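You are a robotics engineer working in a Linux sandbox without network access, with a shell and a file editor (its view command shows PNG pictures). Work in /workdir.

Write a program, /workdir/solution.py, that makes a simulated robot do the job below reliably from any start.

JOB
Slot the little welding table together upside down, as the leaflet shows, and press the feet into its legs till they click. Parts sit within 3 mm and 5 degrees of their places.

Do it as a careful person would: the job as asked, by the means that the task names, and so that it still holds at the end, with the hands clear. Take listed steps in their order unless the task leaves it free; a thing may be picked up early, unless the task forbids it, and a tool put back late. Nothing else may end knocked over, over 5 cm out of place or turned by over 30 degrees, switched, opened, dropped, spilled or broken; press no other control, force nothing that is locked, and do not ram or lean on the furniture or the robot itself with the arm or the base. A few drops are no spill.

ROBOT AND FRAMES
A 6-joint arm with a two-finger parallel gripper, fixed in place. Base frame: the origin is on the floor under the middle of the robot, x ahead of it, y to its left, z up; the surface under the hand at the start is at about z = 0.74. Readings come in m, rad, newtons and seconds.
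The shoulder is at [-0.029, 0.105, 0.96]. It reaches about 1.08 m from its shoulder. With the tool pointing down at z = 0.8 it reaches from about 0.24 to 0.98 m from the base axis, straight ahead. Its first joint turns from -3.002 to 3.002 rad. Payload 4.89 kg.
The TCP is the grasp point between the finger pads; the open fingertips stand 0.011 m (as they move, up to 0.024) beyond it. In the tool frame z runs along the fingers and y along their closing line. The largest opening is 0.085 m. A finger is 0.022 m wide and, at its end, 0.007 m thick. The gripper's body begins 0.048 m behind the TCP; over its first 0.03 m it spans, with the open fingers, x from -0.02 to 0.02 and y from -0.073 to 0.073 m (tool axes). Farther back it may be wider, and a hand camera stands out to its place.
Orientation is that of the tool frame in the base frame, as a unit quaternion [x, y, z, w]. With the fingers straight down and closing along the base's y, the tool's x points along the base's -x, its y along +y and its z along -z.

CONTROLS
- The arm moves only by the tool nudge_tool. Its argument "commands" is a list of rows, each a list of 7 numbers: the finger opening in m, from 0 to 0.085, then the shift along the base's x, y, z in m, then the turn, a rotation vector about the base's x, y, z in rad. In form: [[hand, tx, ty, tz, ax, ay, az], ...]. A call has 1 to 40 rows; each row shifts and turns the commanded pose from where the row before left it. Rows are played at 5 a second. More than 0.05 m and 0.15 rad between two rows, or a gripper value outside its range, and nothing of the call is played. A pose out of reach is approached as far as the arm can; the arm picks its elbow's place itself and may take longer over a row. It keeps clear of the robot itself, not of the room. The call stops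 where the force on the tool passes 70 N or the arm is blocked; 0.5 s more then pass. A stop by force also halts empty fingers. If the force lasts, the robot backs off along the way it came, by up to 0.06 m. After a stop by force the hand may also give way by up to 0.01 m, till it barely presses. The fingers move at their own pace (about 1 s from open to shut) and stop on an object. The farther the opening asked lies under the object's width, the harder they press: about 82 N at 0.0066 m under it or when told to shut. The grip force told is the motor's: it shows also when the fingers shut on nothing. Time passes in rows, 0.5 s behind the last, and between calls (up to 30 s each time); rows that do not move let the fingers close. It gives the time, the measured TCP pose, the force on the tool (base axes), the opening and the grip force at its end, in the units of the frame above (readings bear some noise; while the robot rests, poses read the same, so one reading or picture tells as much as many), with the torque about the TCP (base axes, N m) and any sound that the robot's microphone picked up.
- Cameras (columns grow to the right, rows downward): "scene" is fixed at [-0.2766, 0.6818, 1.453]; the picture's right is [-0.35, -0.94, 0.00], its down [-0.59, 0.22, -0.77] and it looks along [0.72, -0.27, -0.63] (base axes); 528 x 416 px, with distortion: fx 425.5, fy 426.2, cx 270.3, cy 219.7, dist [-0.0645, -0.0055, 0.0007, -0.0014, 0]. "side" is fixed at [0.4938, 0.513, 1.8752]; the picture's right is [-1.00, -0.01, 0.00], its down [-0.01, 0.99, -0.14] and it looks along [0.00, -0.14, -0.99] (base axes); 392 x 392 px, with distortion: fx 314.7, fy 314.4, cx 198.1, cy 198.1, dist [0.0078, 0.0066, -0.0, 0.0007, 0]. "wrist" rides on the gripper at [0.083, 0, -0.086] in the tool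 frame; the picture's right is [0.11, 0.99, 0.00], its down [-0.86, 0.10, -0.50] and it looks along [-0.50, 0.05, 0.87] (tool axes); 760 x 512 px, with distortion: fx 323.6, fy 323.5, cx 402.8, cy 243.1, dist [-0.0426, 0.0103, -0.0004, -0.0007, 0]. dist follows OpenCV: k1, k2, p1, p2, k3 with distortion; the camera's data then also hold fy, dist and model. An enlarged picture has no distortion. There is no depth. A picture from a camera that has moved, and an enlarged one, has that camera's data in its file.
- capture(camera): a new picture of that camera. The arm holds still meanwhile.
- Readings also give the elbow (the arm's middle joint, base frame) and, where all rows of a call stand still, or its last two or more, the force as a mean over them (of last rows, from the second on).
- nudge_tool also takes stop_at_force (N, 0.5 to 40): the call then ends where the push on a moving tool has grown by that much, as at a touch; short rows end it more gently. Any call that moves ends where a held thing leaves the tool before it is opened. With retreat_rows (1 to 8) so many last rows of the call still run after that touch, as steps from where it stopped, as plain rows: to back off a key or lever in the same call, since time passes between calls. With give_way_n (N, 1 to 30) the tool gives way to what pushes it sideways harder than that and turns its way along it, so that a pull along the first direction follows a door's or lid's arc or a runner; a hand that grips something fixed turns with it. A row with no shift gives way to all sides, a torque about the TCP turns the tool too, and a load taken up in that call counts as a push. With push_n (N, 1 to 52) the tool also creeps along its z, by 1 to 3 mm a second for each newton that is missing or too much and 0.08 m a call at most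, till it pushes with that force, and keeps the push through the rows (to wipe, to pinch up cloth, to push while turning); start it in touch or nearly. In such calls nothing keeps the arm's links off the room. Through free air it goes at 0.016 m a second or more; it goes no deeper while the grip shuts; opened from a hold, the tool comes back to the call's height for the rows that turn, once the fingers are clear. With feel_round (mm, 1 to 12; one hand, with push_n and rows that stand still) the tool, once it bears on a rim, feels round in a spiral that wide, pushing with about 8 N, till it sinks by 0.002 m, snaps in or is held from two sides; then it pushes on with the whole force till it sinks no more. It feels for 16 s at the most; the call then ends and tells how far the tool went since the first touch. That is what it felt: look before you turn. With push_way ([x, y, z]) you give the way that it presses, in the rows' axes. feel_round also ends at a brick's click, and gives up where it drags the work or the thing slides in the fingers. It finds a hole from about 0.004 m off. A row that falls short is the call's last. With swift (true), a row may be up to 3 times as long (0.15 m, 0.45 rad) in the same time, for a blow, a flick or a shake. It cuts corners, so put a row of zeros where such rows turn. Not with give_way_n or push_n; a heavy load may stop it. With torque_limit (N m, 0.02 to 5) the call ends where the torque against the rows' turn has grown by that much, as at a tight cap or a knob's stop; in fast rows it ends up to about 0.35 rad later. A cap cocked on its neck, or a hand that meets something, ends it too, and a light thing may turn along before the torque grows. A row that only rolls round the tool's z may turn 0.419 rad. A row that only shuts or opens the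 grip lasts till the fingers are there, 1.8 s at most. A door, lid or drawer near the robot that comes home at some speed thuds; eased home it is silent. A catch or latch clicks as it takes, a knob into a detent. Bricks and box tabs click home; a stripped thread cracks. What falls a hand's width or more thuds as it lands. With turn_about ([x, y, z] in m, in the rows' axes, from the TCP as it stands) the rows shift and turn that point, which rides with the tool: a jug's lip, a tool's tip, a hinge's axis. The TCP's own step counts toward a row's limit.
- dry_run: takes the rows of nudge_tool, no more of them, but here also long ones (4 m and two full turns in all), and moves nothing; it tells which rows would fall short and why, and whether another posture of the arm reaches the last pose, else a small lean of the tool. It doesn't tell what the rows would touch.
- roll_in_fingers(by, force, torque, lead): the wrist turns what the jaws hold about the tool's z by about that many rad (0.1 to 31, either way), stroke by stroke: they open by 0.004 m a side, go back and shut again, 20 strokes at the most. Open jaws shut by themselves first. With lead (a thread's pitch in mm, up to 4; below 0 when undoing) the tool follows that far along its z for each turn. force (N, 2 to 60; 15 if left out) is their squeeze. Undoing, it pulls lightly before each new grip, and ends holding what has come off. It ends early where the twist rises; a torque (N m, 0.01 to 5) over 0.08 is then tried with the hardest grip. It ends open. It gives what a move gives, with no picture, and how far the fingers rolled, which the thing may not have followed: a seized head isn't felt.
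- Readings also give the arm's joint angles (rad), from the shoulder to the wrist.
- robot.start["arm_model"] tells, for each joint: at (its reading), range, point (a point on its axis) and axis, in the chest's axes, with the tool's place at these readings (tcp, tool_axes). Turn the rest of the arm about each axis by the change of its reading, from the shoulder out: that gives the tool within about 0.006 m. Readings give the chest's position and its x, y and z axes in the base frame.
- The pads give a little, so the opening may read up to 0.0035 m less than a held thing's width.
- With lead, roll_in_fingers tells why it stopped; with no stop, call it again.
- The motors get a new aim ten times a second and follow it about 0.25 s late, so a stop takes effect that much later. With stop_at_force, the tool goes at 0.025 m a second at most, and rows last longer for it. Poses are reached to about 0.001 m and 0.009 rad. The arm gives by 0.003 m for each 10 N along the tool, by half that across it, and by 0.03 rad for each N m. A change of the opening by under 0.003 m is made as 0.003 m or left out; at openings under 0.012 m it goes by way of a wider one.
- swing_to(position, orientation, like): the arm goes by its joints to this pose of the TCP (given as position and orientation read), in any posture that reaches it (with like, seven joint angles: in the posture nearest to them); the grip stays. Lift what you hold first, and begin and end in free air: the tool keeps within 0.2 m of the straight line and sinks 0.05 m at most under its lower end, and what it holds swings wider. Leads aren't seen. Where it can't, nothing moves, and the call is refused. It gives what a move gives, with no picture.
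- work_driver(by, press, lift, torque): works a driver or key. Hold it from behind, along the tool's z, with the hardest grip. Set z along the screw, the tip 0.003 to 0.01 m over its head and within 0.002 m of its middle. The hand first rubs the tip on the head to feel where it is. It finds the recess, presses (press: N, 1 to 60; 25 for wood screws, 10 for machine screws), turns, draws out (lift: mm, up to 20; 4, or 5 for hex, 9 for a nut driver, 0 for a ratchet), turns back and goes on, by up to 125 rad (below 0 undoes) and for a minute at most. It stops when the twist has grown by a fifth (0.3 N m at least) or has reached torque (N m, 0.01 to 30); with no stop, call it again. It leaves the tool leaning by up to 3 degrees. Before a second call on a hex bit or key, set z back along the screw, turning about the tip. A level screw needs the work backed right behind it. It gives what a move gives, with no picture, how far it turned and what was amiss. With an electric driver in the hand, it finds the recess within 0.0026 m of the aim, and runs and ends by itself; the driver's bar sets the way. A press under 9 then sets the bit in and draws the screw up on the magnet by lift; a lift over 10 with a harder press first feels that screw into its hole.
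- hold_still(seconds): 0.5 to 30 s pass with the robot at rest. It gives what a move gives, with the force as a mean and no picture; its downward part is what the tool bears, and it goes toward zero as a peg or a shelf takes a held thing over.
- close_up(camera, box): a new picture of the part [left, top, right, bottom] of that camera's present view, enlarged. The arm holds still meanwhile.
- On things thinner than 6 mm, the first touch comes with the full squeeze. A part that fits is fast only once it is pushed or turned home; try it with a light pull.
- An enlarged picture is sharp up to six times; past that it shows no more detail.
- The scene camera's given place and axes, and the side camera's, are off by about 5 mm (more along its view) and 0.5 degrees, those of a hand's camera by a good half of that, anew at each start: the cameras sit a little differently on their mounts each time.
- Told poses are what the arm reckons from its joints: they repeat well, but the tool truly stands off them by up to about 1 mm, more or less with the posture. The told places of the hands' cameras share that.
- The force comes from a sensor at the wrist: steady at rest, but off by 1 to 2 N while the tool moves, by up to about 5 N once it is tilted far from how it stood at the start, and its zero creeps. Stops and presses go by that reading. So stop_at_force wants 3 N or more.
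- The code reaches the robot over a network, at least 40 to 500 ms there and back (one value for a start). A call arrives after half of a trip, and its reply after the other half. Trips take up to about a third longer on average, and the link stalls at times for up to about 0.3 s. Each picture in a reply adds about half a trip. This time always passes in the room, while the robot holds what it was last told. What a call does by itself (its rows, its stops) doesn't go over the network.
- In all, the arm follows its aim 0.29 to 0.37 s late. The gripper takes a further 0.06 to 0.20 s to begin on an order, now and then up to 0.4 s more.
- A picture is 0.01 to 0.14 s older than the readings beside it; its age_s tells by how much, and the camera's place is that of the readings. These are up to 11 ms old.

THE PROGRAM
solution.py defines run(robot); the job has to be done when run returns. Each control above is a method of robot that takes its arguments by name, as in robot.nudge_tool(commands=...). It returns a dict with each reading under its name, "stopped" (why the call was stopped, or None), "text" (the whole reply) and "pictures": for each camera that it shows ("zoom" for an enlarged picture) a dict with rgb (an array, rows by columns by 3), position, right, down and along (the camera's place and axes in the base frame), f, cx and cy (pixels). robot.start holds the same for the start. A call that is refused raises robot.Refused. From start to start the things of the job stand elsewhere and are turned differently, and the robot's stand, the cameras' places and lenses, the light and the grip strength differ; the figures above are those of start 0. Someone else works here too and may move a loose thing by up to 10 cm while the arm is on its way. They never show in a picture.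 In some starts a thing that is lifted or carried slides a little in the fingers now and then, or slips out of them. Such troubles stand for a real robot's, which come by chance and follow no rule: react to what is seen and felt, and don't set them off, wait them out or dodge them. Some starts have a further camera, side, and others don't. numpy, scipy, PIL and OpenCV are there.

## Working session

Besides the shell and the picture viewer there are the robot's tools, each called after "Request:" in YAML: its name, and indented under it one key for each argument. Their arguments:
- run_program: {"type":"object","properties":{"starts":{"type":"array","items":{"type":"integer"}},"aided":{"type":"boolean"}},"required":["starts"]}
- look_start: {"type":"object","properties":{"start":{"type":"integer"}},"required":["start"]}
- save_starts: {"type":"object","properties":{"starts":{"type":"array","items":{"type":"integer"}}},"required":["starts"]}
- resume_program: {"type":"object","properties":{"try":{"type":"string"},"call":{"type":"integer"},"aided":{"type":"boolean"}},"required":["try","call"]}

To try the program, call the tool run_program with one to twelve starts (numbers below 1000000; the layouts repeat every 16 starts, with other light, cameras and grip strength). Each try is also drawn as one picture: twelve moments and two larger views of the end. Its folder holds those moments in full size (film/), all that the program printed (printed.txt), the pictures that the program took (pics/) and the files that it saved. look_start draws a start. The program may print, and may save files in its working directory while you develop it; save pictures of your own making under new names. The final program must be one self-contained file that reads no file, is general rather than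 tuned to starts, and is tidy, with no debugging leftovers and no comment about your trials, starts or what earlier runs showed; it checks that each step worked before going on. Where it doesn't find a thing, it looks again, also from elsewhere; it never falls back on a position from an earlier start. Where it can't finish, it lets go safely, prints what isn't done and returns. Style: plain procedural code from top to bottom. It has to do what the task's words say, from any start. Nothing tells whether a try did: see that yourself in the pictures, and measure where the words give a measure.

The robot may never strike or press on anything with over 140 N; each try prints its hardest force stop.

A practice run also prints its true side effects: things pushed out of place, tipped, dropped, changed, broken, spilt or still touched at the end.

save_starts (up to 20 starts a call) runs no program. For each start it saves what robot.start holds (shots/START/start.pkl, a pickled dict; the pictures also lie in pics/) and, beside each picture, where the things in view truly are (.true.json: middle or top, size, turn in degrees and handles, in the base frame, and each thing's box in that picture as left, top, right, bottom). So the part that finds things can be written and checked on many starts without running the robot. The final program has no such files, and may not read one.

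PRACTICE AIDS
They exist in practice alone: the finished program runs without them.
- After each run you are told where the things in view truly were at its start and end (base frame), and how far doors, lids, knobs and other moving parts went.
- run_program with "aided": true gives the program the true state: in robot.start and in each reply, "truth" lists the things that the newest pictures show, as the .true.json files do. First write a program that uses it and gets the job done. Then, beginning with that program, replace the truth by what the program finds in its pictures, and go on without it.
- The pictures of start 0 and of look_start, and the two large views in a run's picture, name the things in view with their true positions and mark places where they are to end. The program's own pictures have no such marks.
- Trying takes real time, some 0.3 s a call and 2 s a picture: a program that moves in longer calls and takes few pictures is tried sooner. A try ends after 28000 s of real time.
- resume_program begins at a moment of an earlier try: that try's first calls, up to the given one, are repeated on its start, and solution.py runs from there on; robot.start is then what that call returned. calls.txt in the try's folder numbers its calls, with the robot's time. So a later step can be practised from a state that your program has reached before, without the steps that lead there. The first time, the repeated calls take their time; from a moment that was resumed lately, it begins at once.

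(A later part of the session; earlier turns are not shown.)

Request:
run_program:
  starts: [412,413,414,415,416,417,418,419,420,421,422,423]

```text
start 412: the program ran to its end; ended at 1494 s after 570 calls; force stops 0; side effects: none; picture: runs/042_start412/film.png
truly, at the start (base frame, m): long rib middle [0.192, 0.631, 0.763], turned -45.0 degrees; cross rib middle [0.605, 0.304, 0.767], turned -45.0 degrees; table leg middle [0.209, 0.856, 0.791], turned -41.0 degrees; long rib middle [0.219, 0.658, 0.763], turned -45.0 degrees; cross rib middle [0.631, 0.277, 0.767], turned -45.0 degrees; table leg middle [0.366, 0.842, 0.791], turned -64.0 degrees; long rib middle [0.246, 0.685, 0.763], turned -45.0 degrees; cross rib middle [0.658, 0.251, 0.767], turned -45.0 degrees; table leg middle [0.357, 0.715, 0.791], turned -2.0 degrees; long rib middle [0.272, 0.712, 0.763], turned -45.0 degrees; cross rib middle [0.685, 0.224, 0.767], turned -45.0 degrees; table leg middle [0.427, 0.674, 0.791], turned 9.0 degrees; rubber foot middle [0.413, 0.312, 0.75], turned -163.0 degrees; rubber foot middle [0.719, 0.421, 0.75], turned -169.0 degrees; rubber foot middle [0.642, 0.406, 0.75], turned 151.0 degrees; rubber foot middle [0.543, 0.289, 0.75], turned -156.0 degrees
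truly, at the end (base frame, m): long rib middle [0.486, 0.497, 0.758], turned 127.0 degrees; cross rib middle [0.477, 0.581, 0.762], turned -52.0 degrees; table leg middle [0.527, 0.42, 0.799], turned -52.0 degrees; long rib middle [0.464, 0.48, 0.758], turned 128.0 degrees; cross rib middle [0.46, 0.603, 0.762], turned -52.0 degrees; table leg middle [0.422, 0.557, 0.799], turned -53.0 degrees; long rib middle [0.555, 0.55, 0.758], turned 128.0 degrees; cross rib middle [0.564, 0.467, 0.762], turned -52.0 degrees; table leg middle [0.618, 0.491, 0.799], turned 128.0 degrees; long rib middle [0.578, 0.567, 0.758], turned 128.0 degrees; cross rib middle [0.582, 0.444, 0.762], turned -52.0 degrees; table leg middle [0.514, 0.627, 0.799], turned 38.0 degrees; rubber foot middle [0.527, 0.42, 0.853], turned -151.0 degrees; rubber foot middle [0.618, 0.491, 0.853], turned -161.0 degrees; rubber foot middle [0.422, 0.557, 0.853], turned 112.0 degrees; rubber foot middle [0.514, 0.627, 0.853], turned -79.0 degrees
A part slipped out of the fingers.
A part slipped out of the fingers.

start 413: the program ran to its end; ended at 1307 s after 555 calls; force stops 0; side effects: none; picture: runs/042_start413/film.png
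truly, at the start (base frame, m): long rib middle [0.183, 0.64, 0.77], turned -44.0 degrees; cross rib middle [0.597, 0.322, 0.774], turned -44.0 degrees; table leg middle [0.409, 0.785, 0.801], turned -26.0 degrees; long rib middle [0.212, 0.669, 0.77], turned -44.0 degrees; cross rib middle [0.626, 0.293, 0.774], turned -44.0 degrees; table leg middle [0.242, 0.81, 0.801], turned -91.0 degrees; long rib middle [0.241, 0.699, 0.77], turned -44.0 degrees; cross rib middle [0.656, 0.264, 0.774], turned -44.0 degrees; table leg middle [0.34, 0.732, 0.801], turned -48.0 degrees; long rib middle [0.27, 0.728, 0.77], turned -44.0 degrees; cross rib middle [0.685, 0.235, 0.774], turned -44.0 degrees; table leg middle [0.387, 0.691, 0.801], turned -5.0 degrees; rubber foot middle [0.329, 0.393, 0.756], turned -133.0 degrees; rubber foot middle [0.575, 0.606, 0.756], turned 78.0 degrees; rubber foot middle [0.88, 0.284, 0.756], turned -64.0 degrees; rubber foot middle [0.434, 0.257, 0.756], turned -19.0 degrees
truly, at the end (base frame, m): long rib middle [0.448, 0.459, 0.765], turned 143.0 degrees; cross rib middle [0.415, 0.544, 0.769], turned -38.0 degrees; table leg middle [0.515, 0.39, 0.809], turned -37.0 degrees; long rib middle [0.43, 0.434, 0.765], turned 143.0 degrees; cross rib middle [0.39, 0.563, 0.769], turned -37.0 degrees; table leg middle [0.59, 0.489, 0.809], turned -127.0 degrees; long rib middle [0.506, 0.534, 0.765], turned 143.0 degrees; cross rib middle [0.539, 0.449, 0.769], turned -37.0 degrees; table leg middle [0.441, 0.604, 0.809], turned -38.0 degrees; long rib middle [0.525, 0.559, 0.765], turned 143.0 degrees; cross rib middle [0.564, 0.43, 0.769], turned -37.0 degrees; table leg middle [0.364, 0.503, 0.809], turned 52.0 degrees; rubber foot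 middle [0.364, 0.503, 0.868], turned -116.0 degrees; rubber foot middle [0.515, 0.39, 0.868], turned 85.0 degrees; rubber foot middle [0.441, 0.604, 0.868], turned -14.0 degrees; rubber foot middle [0.59, 0.489, 0.868], turned 8.0 degrees
A part slipped out of the fingers.

start 414: the program ran to its end; ended at 1039 s after 466 calls; force stops 0; side effects: none; picture: runs/042_start414/film.png
truly, at the start (base frame, m): long rib middle [0.373, 0.548, 0.767], turned -57.0 degrees; cross rib middle [0.704, 0.14, 0.771], turned -57.0 degrees; table leg middle [0.42, 0.756, 0.796], turned -33.0 degrees; long rib middle [0.406, 0.569, 0.767], turned -57.0 degrees; cross rib middle [0.725, 0.107, 0.771], turned -57.0 degrees; table leg middle [0.594, 0.647, 0.796], turned -37.0 degrees; long rib middle [0.438, 0.59, 0.767], turned -57.0 degrees; cross rib middle [0.741, 0.072, 0.771], turned -58.0 degrees; table leg middle [0.527, 0.613, 0.796], turned -46.0 degrees; long rib middle [0.47, 0.61, 0.767], turned -57.0 degrees; cross rib middle [0.768, 0.031, 0.771], turned -68.0 degrees; table leg middle [0.598, 0.593, 0.796], turned -79.0 degrees; rubber foot middle [0.75, 0.259, 0.754], turned -19.0 degrees; rubber foot middle [1.011, 0.164, 0.754], turned -133.0 degrees; rubber foot middle [0.688, -0.05, 0.754], turned -132.0 degrees; rubber foot middle [0.88, -0.034, 0.754], turned -11.0 degrees
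truly, at the end (base frame, m): long rib middle [0.58, 0.312, 0.762], turned -96.0 degrees; cross rib middle [0.613, 0.206, 0.766], turned -96.0 degrees; table leg middle [0.673, 0.214, 0.803], turned -97.0 degrees; long rib middle [0.552, 0.315, 0.762], turned -96.0 degrees; cross rib middle [0.633, 0.38, 0.766], turned -96.0 degrees; table leg middle [0.693, 0.388, 0.803], turned -97.0 degrees; long rib middle [0.668, 0.302, 0.762], turned -97.0 degrees; cross rib middle [0.636, 0.408, 0.766], turned -96.0 degrees; table leg middle [0.557, 0.227, 0.803], turned -97.0 degrees; long rib middle [0.697, 0.299, 0.762], turned -97.0 degrees; cross rib middle [0.616, 0.234, 0.766], turned -96.0 degrees; table leg middle [0.575, 0.4, 0.803], turned -96.0 degrees; rubber foot middle [0.693, 0.388, 0.859], turned -18.0 degrees; rubber foot middle [0.575, 0.4, 0.859], turned -139.0 degrees; rubber foot middle [0.557, 0.227, 0.859], turned -131.0 degrees; rubber foot middle [0.673, 0.214, 0.859], turned -12.0 degrees
A part slipped out of the fingers.

start 415: the program ran to its end; ended at 865 s after 384 calls; force stops 0; side effects: none; picture: runs/042_start415/film.png
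truly, at the start (base frame, m): long rib middle [0.224, 0.659, 0.764], turned -46.0 degrees; cross rib middle [0.628, 0.329, 0.768], turned -46.0 degrees; table leg middle [0.227, 0.872, 0.795], turned -73.0 degrees; long rib middle [0.254, 0.688, 0.764], turned -46.0 degrees; cross rib middle [0.656, 0.299, 0.768], turned -46.0 degrees; table leg middle [0.325, 0.825, 0.795], turned -47.0 degrees; long rib middle [0.284, 0.717, 0.764], turned -46.0 degrees; cross rib middle [0.685, 0.268, 0.768], turned -46.0 degrees; table leg middle [0.388, 0.774, 0.795], turned -33.0 degrees; long rib middle [0.315, 0.745, 0.764], turned -46.0 degrees; cross rib middle [0.714, 0.238, 0.768], turned -46.0 degrees; table leg middle [0.444, 0.71, 0.795], turned -40.0 degrees; rubber foot middle [0.409, 0.431, 0.75], turned 166.0 degrees; rubber foot middle [0.475, 0.327, 0.75], turned -11.0 degrees; rubber foot middle [0.567, 0.349, 0.75], turned 7.0 degrees; rubber foot middle [0.743, 0.489, 0.75], turned -118.0 degrees
truly, at the end (base frame, m): long rib middle [0.482, 0.49, 0.759], turned 134.0 degrees; cross rib middle [0.462, 0.58, 0.763], turned -46.0 degrees; table leg middle [0.497, 0.636, 0.804], turned -136.0 degrees; long rib middle [0.46, 0.469, 0.759], turned 134.0 degrees; cross rib middle [0.44, 0.603, 0.763], turned -46.0 degrees; table leg middle [0.405, 0.548, 0.804], turned -46.0 degrees; long rib middle [0.551, 0.557, 0.759], turned 134.0 degrees; cross rib middle [0.571, 0.466, 0.763], turned -46.0 degrees; table leg middle [0.537, 0.41, 0.804], turned -46.0 degrees; long rib middle [0.574, 0.578, 0.759], turned 134.0 degrees; cross rib middle [0.593, 0.444, 0.763], turned -46.0 degrees; table leg middle [0.628, 0.499, 0.804], turned -46.0 degrees; rubber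 foot middle [0.405, 0.548, 0.864], turned 176.0 degrees; rubber foot middle [0.628, 0.499, 0.864], turned 5.0 degrees; rubber foot middle [0.497, 0.636, 0.864], turned -26.0 degrees; rubber foot middle [0.537, 0.41, 0.864], turned -103.0 degrees

start 416: the program ran to its end; ended at 1085 s after 409 calls; force stops 0; side effects: none; picture: runs/042_start416/film.png
truly, at the start (base frame, m): long rib middle [0.299, 0.649, 0.767], turned -56.0 degrees; cross rib middle [0.64, 0.256, 0.771], turned -56.0 degrees; table leg middle [0.451, 0.839, 0.799], turned -50.0 degrees; long rib middle [0.336, 0.668, 0.767], turned -56.0 degrees; cross rib middle [0.663, 0.221, 0.771], turned -56.0 degrees; table leg middle [0.538, 0.771, 0.799], turned -72.0 degrees; long rib middle [0.369, 0.696, 0.767], turned -56.0 degrees; cross rib middle [0.687, 0.186, 0.771], turned -56.0 degrees; table leg middle [0.484, 0.71, 0.799], turned -99.0 degrees; long rib middle [0.4, 0.725, 0.767], turned -56.0 degrees; cross rib middle [0.711, 0.151, 0.771], turned -56.0 degrees; table leg middle [0.538, 0.716, 0.799], turned -90.0 degrees; rubber foot middle [0.57, 0.106, 0.753], turned -139.0 degrees; rubber foot middle [0.848, 0.292, 0.753], turned -128.0 degrees; rubber foot middle [0.468, 0.272, 0.753], turned -39.0 degrees; rubber foot middle [0.883, 0.201, 0.753], turned -137.0 degrees
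truly, at the end (base frame, m): long rib middle [0.569, 0.412, 0.762], turned 145.0 degrees; cross rib middle [0.531, 0.497, 0.766], turned -35.0 degrees; table leg middle [0.555, 0.559, 0.807], turned -34.0 degrees; long rib middle [0.551, 0.385, 0.762], turned 145.0 degrees; cross rib middle [0.504, 0.515, 0.766], turned -35.0 degrees; table leg middle [0.482, 0.453, 0.807], turned -35.0 degrees; long rib middle [0.624, 0.492, 0.762], turned 146.0 degrees; cross rib middle [0.663, 0.406, 0.766], turned -35.0 degrees; table leg middle [0.64, 0.345, 0.807], turned -35.0 degrees; long rib middle [0.642, 0.518, 0.762], turned 145.0 degrees; cross rib middle [0.689, 0.388, 0.766], turned -35.0 degrees; table leg middle [0.713, 0.45, 0.807], turned -125.0 degrees; rubber foot middle [0.482, 0.453, 0.868], turned -86.0 degrees; rubber foot middle [0.555, 0.559, 0.868], turned -80.0 degrees; rubber foot middle [0.713, 0.45, 0.868], turned 0.0 degrees; rubber foot middle [0.64, 0.345, 0.868], turned -80.0 degrees

start 417: the program ran to its end; ended at 1213 s after 494 calls; force stops 0; side effects: none; picture: runs/042_start417/film.png
truly, at the start (base frame, m): long rib middle [0.27, 0.598, 0.76], turned -55.0 degrees; cross rib middle [0.616, 0.21, 0.764], turned -55.0 degrees; table leg middle [0.438, 0.809, 0.792], turned -50.0 degrees; long rib middle [0.305, 0.623, 0.76], turned -55.0 degrees; cross rib middle [0.64, 0.175, 0.764], turned -55.0 degrees; table leg middle [0.555, 0.648, 0.792], turned -36.0 degrees; long rib middle [0.34, 0.647, 0.76], turned -55.0 degrees; cross rib middle [0.664, 0.14, 0.764], turned -55.0 degrees; table leg middle [0.455, 0.711, 0.792], turned -61.0 degrees; long rib middle [0.375, 0.671, 0.76], turned -55.0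 degrees; cross rib middle [0.688, 0.105, 0.764], turned -55.0 degrees; table leg middle [0.487, 0.602, 0.792], turned -25.0 degrees; rubber foot middle [0.831, 0.131, 0.745], turned 149.0 degrees; rubber foot middle [0.82, 0.035, 0.745], turned 169.0 degrees; rubber foot middle [0.482, 0.121, 0.745], turned -173.0 degrees; rubber foot middle [0.714, 0.312, 0.745], turned 83.0 degrees
truly, at the end (base frame, m): long rib middle [0.547, 0.385, 0.755], turned 142.0 degrees; cross rib middle [0.514, 0.474, 0.759], turned -39.0 degrees; table leg middle [0.694, 0.415, 0.8], turned -39.0 degrees; long rib middle [0.628, 0.487, 0.755], turned 142.0 degrees; cross rib middle [0.489, 0.494, 0.759], turned -39.0 degrees; table leg middle [0.613, 0.312, 0.8], turned -38.0 degrees; long rib middle [0.527, 0.36, 0.755], turned 141.0 degrees; cross rib middle [0.641, 0.373, 0.759], turned -38.0 degrees; table leg middle [0.542, 0.535, 0.8], turned -38.0 degrees; long rib middle [0.608, 0.462, 0.755], turned 141.0 degrees; cross rib middle [0.666, 0.353, 0.759], turned -38.0 degrees; table leg middle [0.461, 0.434, 0.8], turned -39.0 degrees; rubber foot middle [0.461, 0.434, 0.862], turned -167.0 degrees; rubber foot middle [0.613, 0.312, 0.862], turned -137.0 degrees; rubber foot middle [0.694, 0.415, 0.862], turned -126.0 degrees; rubber foot middle [0.542, 0.535, 0.862], turned 102.0 degrees
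A part slipped out of the fingers.

start 418: the program ran to its end; ended at 975 s after 491 calls; force stops 0; side effects: none; picture: runs/042_start418/film.png
truly, at the start (base frame, m): long rib middle [0.196, 0.709, 0.758], turned -47.0 degrees; cross rib middle [0.592, 0.373, 0.762], turned -47.0 degrees; table leg middle [0.246, 0.914, 0.79], turned -56.0 degrees; long rib middle [0.228, 0.738, 0.758], turned -47.0 degrees; cross rib middle [0.621, 0.341, 0.762], turned -47.0 degrees; table leg middle [0.4, 0.917, 0.79], turned -9.0 degrees; long rib middle [0.26, 0.768, 0.758], turned -47.0 degrees; cross rib middle [0.65, 0.309, 0.762], turned -47.0 degrees; table leg middle [0.382, 0.849, 0.79], turned -46.0 degrees; long rib middle [0.292, 0.797, 0.758], turned -47.0 degrees; cross rib middle [0.68, 0.278, 0.762], turned -47.0 degrees; table leg middle [0.426, 0.762, 0.79], turned -58.0 degrees; rubber foot middle [0.42, 0.421, 0.743], turned 118.0 degrees; rubber foot middle [0.702, 0.448, 0.743], turned -92.0 degrees; rubber foot middle [0.465, 0.322, 0.743], turned 35.0 degrees; rubber foot middle [0.819, 0.414, 0.743], turned 174.0 degrees
truly, at the end (base frame, m): long rib middle [0.48, 0.497, 0.752], turned 158.0 degrees; cross rib middle [0.422, 0.574, 0.756], turned -22.0 degrees; table leg middle [0.384, 0.519, 0.798], turned -22.0 degrees; long rib middle [0.468, 0.467, 0.752], turned 158.0 degrees; cross rib middle [0.392, 0.586, 0.756], turned -22.0 degrees; table leg middle [0.432, 0.641, 0.798], turned -21.0 degrees; long rib middle [0.517, 0.59, 0.752], turned 158.0 degrees; cross rib middle [0.574, 0.513, 0.756], turned -22.0 degrees; table leg middle [0.615, 0.569, 0.798], turned -22.0 degrees; long rib middle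 [0.529, 0.62, 0.752], turned 158.0 degrees; cross rib middle [0.605, 0.501, 0.756], turned -22.0 degrees; table leg middle [0.566, 0.446, 0.798], turned -22.0 degrees; rubber foot middle [0.615, 0.569, 0.861], turned 148.0 degrees; rubber foot middle [0.432, 0.641, 0.861], turned -39.0 degrees; rubber foot middle [0.384, 0.519, 0.861], turned 83.0 degrees; rubber foot middle [0.566, 0.446, 0.861], turned -135.0 degrees

start 419: the program ran to its end; ended at 983 s after 411 calls; force stops 0; side effects: none; picture: runs/042_start419/film.png
truly, at the start (base frame, m): long rib middle [0.384, 0.67, 0.776], turned -50.0 degrees; cross rib middle [0.763, 0.313, 0.78], turned -50.0 degrees; table leg middle [0.561, 0.885, 0.807], turned -32.0 degrees; long rib middle [0.416, 0.697, 0.776], turned -50.0 degrees; cross rib middle [0.79, 0.281, 0.78], turned -50.0 degrees; table leg middle [0.637, 0.818, 0.807], turned -54.0 degrees; long rib middle [0.448, 0.724, 0.776], turned -50.0 degrees; cross rib middle [0.817, 0.249, 0.78], turned -50.0 degrees; table leg middle [0.576, 0.789, 0.807], turned -54.0 degrees; long rib middle [0.48, 0.751, 0.776], turned -50.0 degrees; cross rib middle [0.844, 0.217, 0.78], turned -50.0 degrees; table leg middle [0.599, 0.667, 0.807], turned -48.0 degrees; rubber foot middle [0.571, 0.334, 0.761], turned -73.0 degrees; rubber foot middle [0.832, 0.1, 0.761], turned -52.0 degrees; rubber foot middle [0.87, 0.175, 0.761], turned 162.0 degrees; rubber foot middle [0.864, 0.419, 0.761], turned -75.0 degrees
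truly, at the end (base frame, m): long rib middle [0.623, 0.427, 0.771], turned 158.0 degrees; cross rib middle [0.567, 0.501, 0.775], turned -22.0 degrees; table leg middle [0.753, 0.496, 0.815], turned -112.0 degrees; long rib middle [0.612, 0.397, 0.771], turned 158.0 degrees; cross rib middle [0.538, 0.513, 0.775], turned -22.0 degrees; table leg middle [0.576, 0.567, 0.815], turned -112.0 degrees; long rib middle [0.659, 0.516, 0.771], turned 158.0 degrees; cross rib middle [0.715, 0.442, 0.775], turned -22.0 degrees; table leg middle [0.53, 0.447, 0.815], turned -22.0 degrees; long rib middle [0.671, 0.546, 0.771], turned 158.0 degrees; cross rib middle [0.744, 0.43, 0.775], turned -22.0 degrees; table leg middle [0.707, 0.377, 0.815], turned -112.0 degrees; rubber foot middle [0.707, 0.377, 0.876], turned -115.0 degrees; rubber foot middle [0.53, 0.447, 0.876], turned 13.0 degrees; rubber foot middle [0.576, 0.567, 0.876], turned -105.0 degrees; rubber foot middle [0.753, 0.496, 0.876], turned -20.0 degrees

start 420: the program ran to its end; ended at 955 s after 405 calls; force stops 0; side effects: none; picture: runs/042_start420/film.png
truly, at the start (base frame, m): long rib middle [0.196, 0.73, 0.774], turned -47.0 degrees; cross rib middle [0.596, 0.391, 0.777], turned -47.0 degrees; table leg middle [0.223, 0.927, 0.803], turned -57.0 degrees; long rib middle [0.225, 0.757, 0.774], turned -47.0 degrees; cross rib middle [0.623, 0.362, 0.777], turned -47.0 degrees; table leg middle [0.473, 0.928, 0.803], turned -49.0 degrees; long rib middle [0.254, 0.784, 0.774], turned -47.0 degrees; cross rib middle [0.65, 0.333, 0.777], turned -47.0 degrees; table leg middle [0.335, 0.82, 0.803], turned -51.0 degrees; long rib middle [0.283, 0.811, 0.774],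 turned -47.0 degrees; cross rib middle [0.677, 0.305, 0.777], turned -47.0 degrees; table leg middle [0.53, 0.745, 0.803], turned -32.0 degrees; rubber foot middle [0.824, 0.341, 0.76], turned -166.0 degrees; rubber foot middle [0.615, 0.455, 0.76], turned 96.0 degrees; rubber foot middle [0.667, 0.602, 0.76], turned -115.0 degrees; rubber foot middle [0.46, 0.381, 0.76], turned -51.0 degrees
truly, at the end (base frame, m): long rib middle [0.398, 0.56, 0.769], turned -99.0 degrees; cross rib middle [0.455, 0.626, 0.773], turned -99.0 degrees; table leg middle [0.516, 0.632, 0.811], turned -9.0 degrees; long rib middle [0.369, 0.565, 0.769], turned -99.0 degrees; cross rib middle [0.46, 0.656, 0.773], turned -99.0 degrees; table leg middle [0.398, 0.651, 0.811], turned -9.0 degrees; long rib middle [0.487, 0.545, 0.769], turned -99.0 degrees; cross rib middle [0.431, 0.478, 0.773], turned -99.0 degrees; table leg middle [0.369, 0.474, 0.811], turned -9.0 degrees; long rib middle [0.516, 0.54, 0.769], turned -99.0 degrees; cross rib middle [0.426, 0.449, 0.773], turned -99.0 degrees; table leg middle [0.488, 0.455, 0.811], turned -99.0 degrees; rubber foot middle [0.369, 0.474, 0.868], turned -93.0 degrees; rubber foot middle [0.398, 0.651, 0.868], turned -138.0 degrees; rubber foot middle [0.488, 0.455, 0.868], turned -160.0 degrees; rubber foot middle [0.516, 0.632, 0.868], turned 6.0 degrees

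start 421: the program ran to its end; ended at 929 s after 411 calls; force stops 0; side effects: none; picture: runs/042_start421/film.png
truly, at the start (base frame, m): long rib middle [0.071, 0.681, 0.76], turned -40.0 degrees; cross rib middle [0.509, 0.394, 0.763], turned -40.0 degrees; table leg middle [0.169, 0.957, 0.79], turned -55.0 degrees; long rib middle [0.097, 0.712, 0.76], turned -40.0 degrees; cross rib middle [0.54, 0.368, 0.763], turned -40.0 degrees; table leg middle [0.239, 0.867, 0.79], turned -65.0 degrees; long rib middle [0.123, 0.742, 0.76], turned -40.0 degrees; cross rib middle [0.571, 0.342, 0.763], turned -40.0 degrees; table leg middle [0.371, 0.771, 0.79], turned -44.0 degrees; long rib middle [0.149, 0.773, 0.76], turned -40.0 degrees; cross rib middle [0.602, 0.317, 0.763], turned -40.0 degrees; table leg middle [0.318, 0.753, 0.79], turned -39.0 degrees; rubber foot middle [0.634, 0.582, 0.746], turned -156.0 degrees; rubber foot middle [0.598, 0.198, 0.746], turned -37.0 degrees; rubber foot middle [0.776, 0.358, 0.746], turned 147.0 degrees; rubber foot middle [0.603, 0.487, 0.746], turned -82.0 degrees
truly, at the end (base frame, m): long rib middle [0.383, 0.584, 0.755], turned -175.0 degrees; cross rib middle [0.463, 0.544, 0.758], turned 5.0 degrees; table leg middle [0.29, 0.592, 0.798], turned 5.0 degrees; long rib middle [0.38, 0.614, 0.755], turned -175.0 degrees; cross rib middle [0.493, 0.546, 0.758], turned 5.0 degrees; table leg middle [0.473, 0.607, 0.798], turned -85.0 degrees; long rib middle [0.39, 0.491, 0.755], turned -175.0 degrees; cross rib middle [0.31, 0.531, 0.758], turned 5.0 degrees; table leg middle [0.301, 0.469, 0.798], turned -86.0 degrees; long rib middle [0.393, 0.461, 0.755], turned -175.0 degrees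; cross rib middle [0.28, 0.529, 0.758], turned 5.0 degrees; table leg middle [0.484, 0.484, 0.798], turned -85.0 degrees; rubber foot middle [0.29, 0.592, 0.856], turned -96.0 degrees; rubber foot middle [0.484, 0.484, 0.856], turned -39.0 degrees; rubber foot middle [0.473, 0.607, 0.856], turned 136.0 degrees; rubber foot middle [0.301, 0.469, 0.856], turned -110.0 degrees

start 422: the program ran to its end; ended at 1437 s after 495 calls; force stops 0; side effects: none; picture: runs/042_start422/film.png
truly, at the start (base frame, m): long rib middle [0.226, 0.58, 0.763], turned -49.0 degrees; cross rib middle [0.613, 0.23, 0.767], turned -49.0 degrees; table leg middle [0.451, 0.824, 0.794], turned -67.0 degrees; long rib middle [0.257, 0.607, 0.763], turned -49.0 degrees; cross rib middle [0.641, 0.199, 0.767], turned -49.0 degrees; table leg middle [0.439, 0.727, 0.794], turned -44.0 degrees; long rib middle [0.288, 0.634, 0.763], turned -49.0 degrees; cross rib middle [0.668, 0.168, 0.767], turned -49.0 degrees; table leg middle [0.384, 0.66, 0.794], turned -73.0 degrees; long rib middle [0.32, 0.661, 0.763], turned -49.0 degrees; cross rib middle [0.686, 0.129, 0.767], turned -48.0 degrees; table leg middle [0.446, 0.625, 0.794], turned -32.0 degrees; rubber foot middle [0.77, 0.269, 0.748], turned -151.0 degrees; rubber foot middle [0.832, 0.019, 0.748], turned 121.0 degrees; rubber foot middle [0.44, 0.243, 0.748], turned 28.0 degrees; rubber foot middle [0.877, 0.402, 0.748], turned 24.0 degrees
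truly, at the end (base frame, m): long rib middle [0.453, 0.397, 0.758], turned 123.0 degrees; cross rib middle [0.45, 0.489, 0.761], turned -57.0 degrees; table leg middle [0.494, 0.537, 0.802], turned -57.0 degrees; long rib middle [0.427, 0.38, 0.758], turned 123.0 degrees; cross rib middle [0.432, 0.515, 0.761], turned -57.0 degrees; table leg middle [0.492, 0.31, 0.802], turned -57.0 degrees; long rib middle [0.533, 0.449, 0.758], turned 123.0 degrees; cross rib middle [0.536, 0.357, 0.761], turned -57.0 degrees; table leg middle [0.597, 0.379, 0.802], turned -57.0 degrees; long rib middle [0.559, 0.466, 0.758], turned 123.0 degrees; cross rib middle [0.553, 0.331, 0.761], turned -57.0 degrees; table leg middle [0.389, 0.467, 0.802], turned -57.0 degrees; rubber foot middle [0.389, 0.467, 0.862], turned -135.0 degrees; rubber foot middle [0.597, 0.379, 0.862], turned 164.0 degrees; rubber foot middle [0.492, 0.31, 0.862], turned 44.0 degrees; rubber foot middle [0.494, 0.537, 0.862], turned -42.0 degrees
A part slipped out of the fingers.

start 423: the program ran to its end; ended at 931 s after 420 calls; force stops 0; side effects: none; picture: runs/042_start423/film.png
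truly, at the start (base frame, m): long rib middle [0.241, 0.714, 0.774], turned -49.0 degrees; cross rib middle [0.629, 0.357, 0.777], turned -49.0 degrees; table leg middle [0.314, 0.957, 0.801], turned -89.0 degrees; long rib middle [0.269, 0.739, 0.774], turned -49.0 degrees; cross rib middle [0.654, 0.329, 0.777], turned -49.0 degrees; table leg middle [0.446, 0.848, 0.801], turned -35.0 degrees; long rib middle [0.297, 0.763, 0.774], turned -49.0 degrees; cross rib middle [0.678, 0.301, 0.777], turned -49.0 degrees; table leg middle [0.501, 0.805, 0.801], turned -89.0 degrees; long rib middle [0.325, 0.788, 0.774], turned -49.0 degrees; cross rib middle [0.703, 0.273, 0.777], turned -49.0 degrees; table leg middle [0.384, 0.635, 0.801], turned -64.0 degrees; rubber foot middle [0.726, 0.509, 0.761], turned 89.0 degrees; rubber foot middle [0.467, 0.333, 0.761], turned -66.0 degrees; rubber foot middle [0.627, 0.14, 0.761], turned -37.0 degrees; rubber foot middle [0.844, 0.268, 0.761], turned 150.0 degrees
truly, at the end (base frame, m): long rib middle [0.536, 0.56, 0.769], turned 156.0 degrees; cross rib middle [0.488, 0.628, 0.772], turned -24.0 degrees; table leg middle [0.498, 0.685, 0.809], turned -114.0 degrees; long rib middle [0.524, 0.534, 0.769], turned 156.0 degrees; cross rib middle [0.462, 0.639, 0.772], turned -24.0 degrees; table leg middle [0.452, 0.581, 0.809], turned -24.0 degrees; long rib middle [0.57, 0.638, 0.769], turned 156.0 degrees; cross rib middle [0.617, 0.571, 0.772], turned -24.0 degrees; table leg middle [0.654, 0.617, 0.809], turned -114.0 degrees; long rib middle [0.581, 0.664, 0.769], turned 156.0 degrees; cross rib middle [0.643, 0.56, 0.772], turned -24.0 degrees; table leg middle [0.607, 0.513, 0.809], turned -24.0 degrees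; rubber foot middle [0.452, 0.581, 0.862], turned 124.0 degrees; rubber foot middle [0.654, 0.617, 0.862], turned -27.0 degrees; rubber foot middle [0.607, 0.513, 0.862], turned 31.0 degrees; rubber foot middle [0.498, 0.685, 0.862], turned -157.0 degrees
```

```bash
cd /workdir; cat > dev/fit.py <<'E'
import numpy as np,sys
# per line: start, then xy (mm) of long, cross, leg x4 in printed order
for l in sys.stdin:
    v=list(map(int,l.split()));P=(np.array(v[1:]).reshape(4,3,2)@(1,1j)).T
    nom=[np.array([46j,76j,-46j,-76j]),np.array([76,106,-76,-106]),np.array([91+61j,91-61j,-91+61j,-91-61j])]
    c=P[:2].mean();far=P[1][np.argmax(abs(P[1]-c))];a=(far-c)/106
    Q=np.array([[n[np.argmin(abs(c+a*n-p))] for p in row] for n,row in zip(nom,P)])
    a=np.vdot(Q[:2],P[:2]-c)/np.vdot(Q[:2],Q[:2])
    print(v[0],'seats',len(set(Q.ravel())),'worst %.1f mm'%abs(c+a*Q-P).max(),end='; ')
E
python3 dev/fit.py <<'E'
412 486 497 477 581 527 420 464 480 460 603 422 557 555 550 564 467 618 491 578 567 582 444 514 627
413 448 459 415 544 515 390 430 434 390 563 590 489 506 534 539 449 441 604 525 559 564 430 364 503
414 580 312 613 206 673 214 552 315 633 380 693 388 668 302 636 408 557 227 697 299 616 234 575 400
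415 482 490 462 580 497 636 460 469 440 603 405 548 551 557 571 466 537 410 574 578 593 444 628 499
416 569 412 531 497 555 559 551 385 504 515 482 453 624 492 663 406 640 345 642 518 689 388 713 450
417 547 385 514 474 694 415 628 487 489 494 613 312 527 360 641 373 542 535 608 462 666 353 461 434
418 480 497 422 574 384 519 468 467 392 586 432 641 517 590 574 513 615 569 529 620 605 501 566 446
419 623 427 567 501 753 496 612 397 538 513 576 567 659 516 715 442 530 447 671 546 744 430 707 377
420 398 560 455 626 516 632 369 565 460 656 398 651 487 545 431 478 369 474 516 540 426 449 488 455
421 383 584 463 544 290 592 380 614 493 546 473 607 390 491 310 531 301 469 393 461 280 529 484 484
422 453 397 450 489 494 537 427 380 432 515 492 310 533 449 536 357 597 379 559 466 553 331 389 467
423 536 560 488 628 498 685 524 534 462 639 452 581 570 638 617 571 654 617 581 664 643 560 607 513
E
```

```text
412 seats 12 worst 1.0 mm; 413 seats 12 worst 1.6 mm; 414 seats 12 worst 1.1 mm; 415 seats 12 worst 1.3 mm; 416 seats 12 worst 1.3 mm; 417 seats 12 worst 1.0 mm; 418 seats 12 worst 1.5 mm; 419 seats 12 worst 1.4 mm; 420 seats 12 worst 1.2 mm; 421 seats 12 worst 1.1 mm; 422 seats 12 worst 0.9 mm; 423 seats 12 worst 1.1 mm; 
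```

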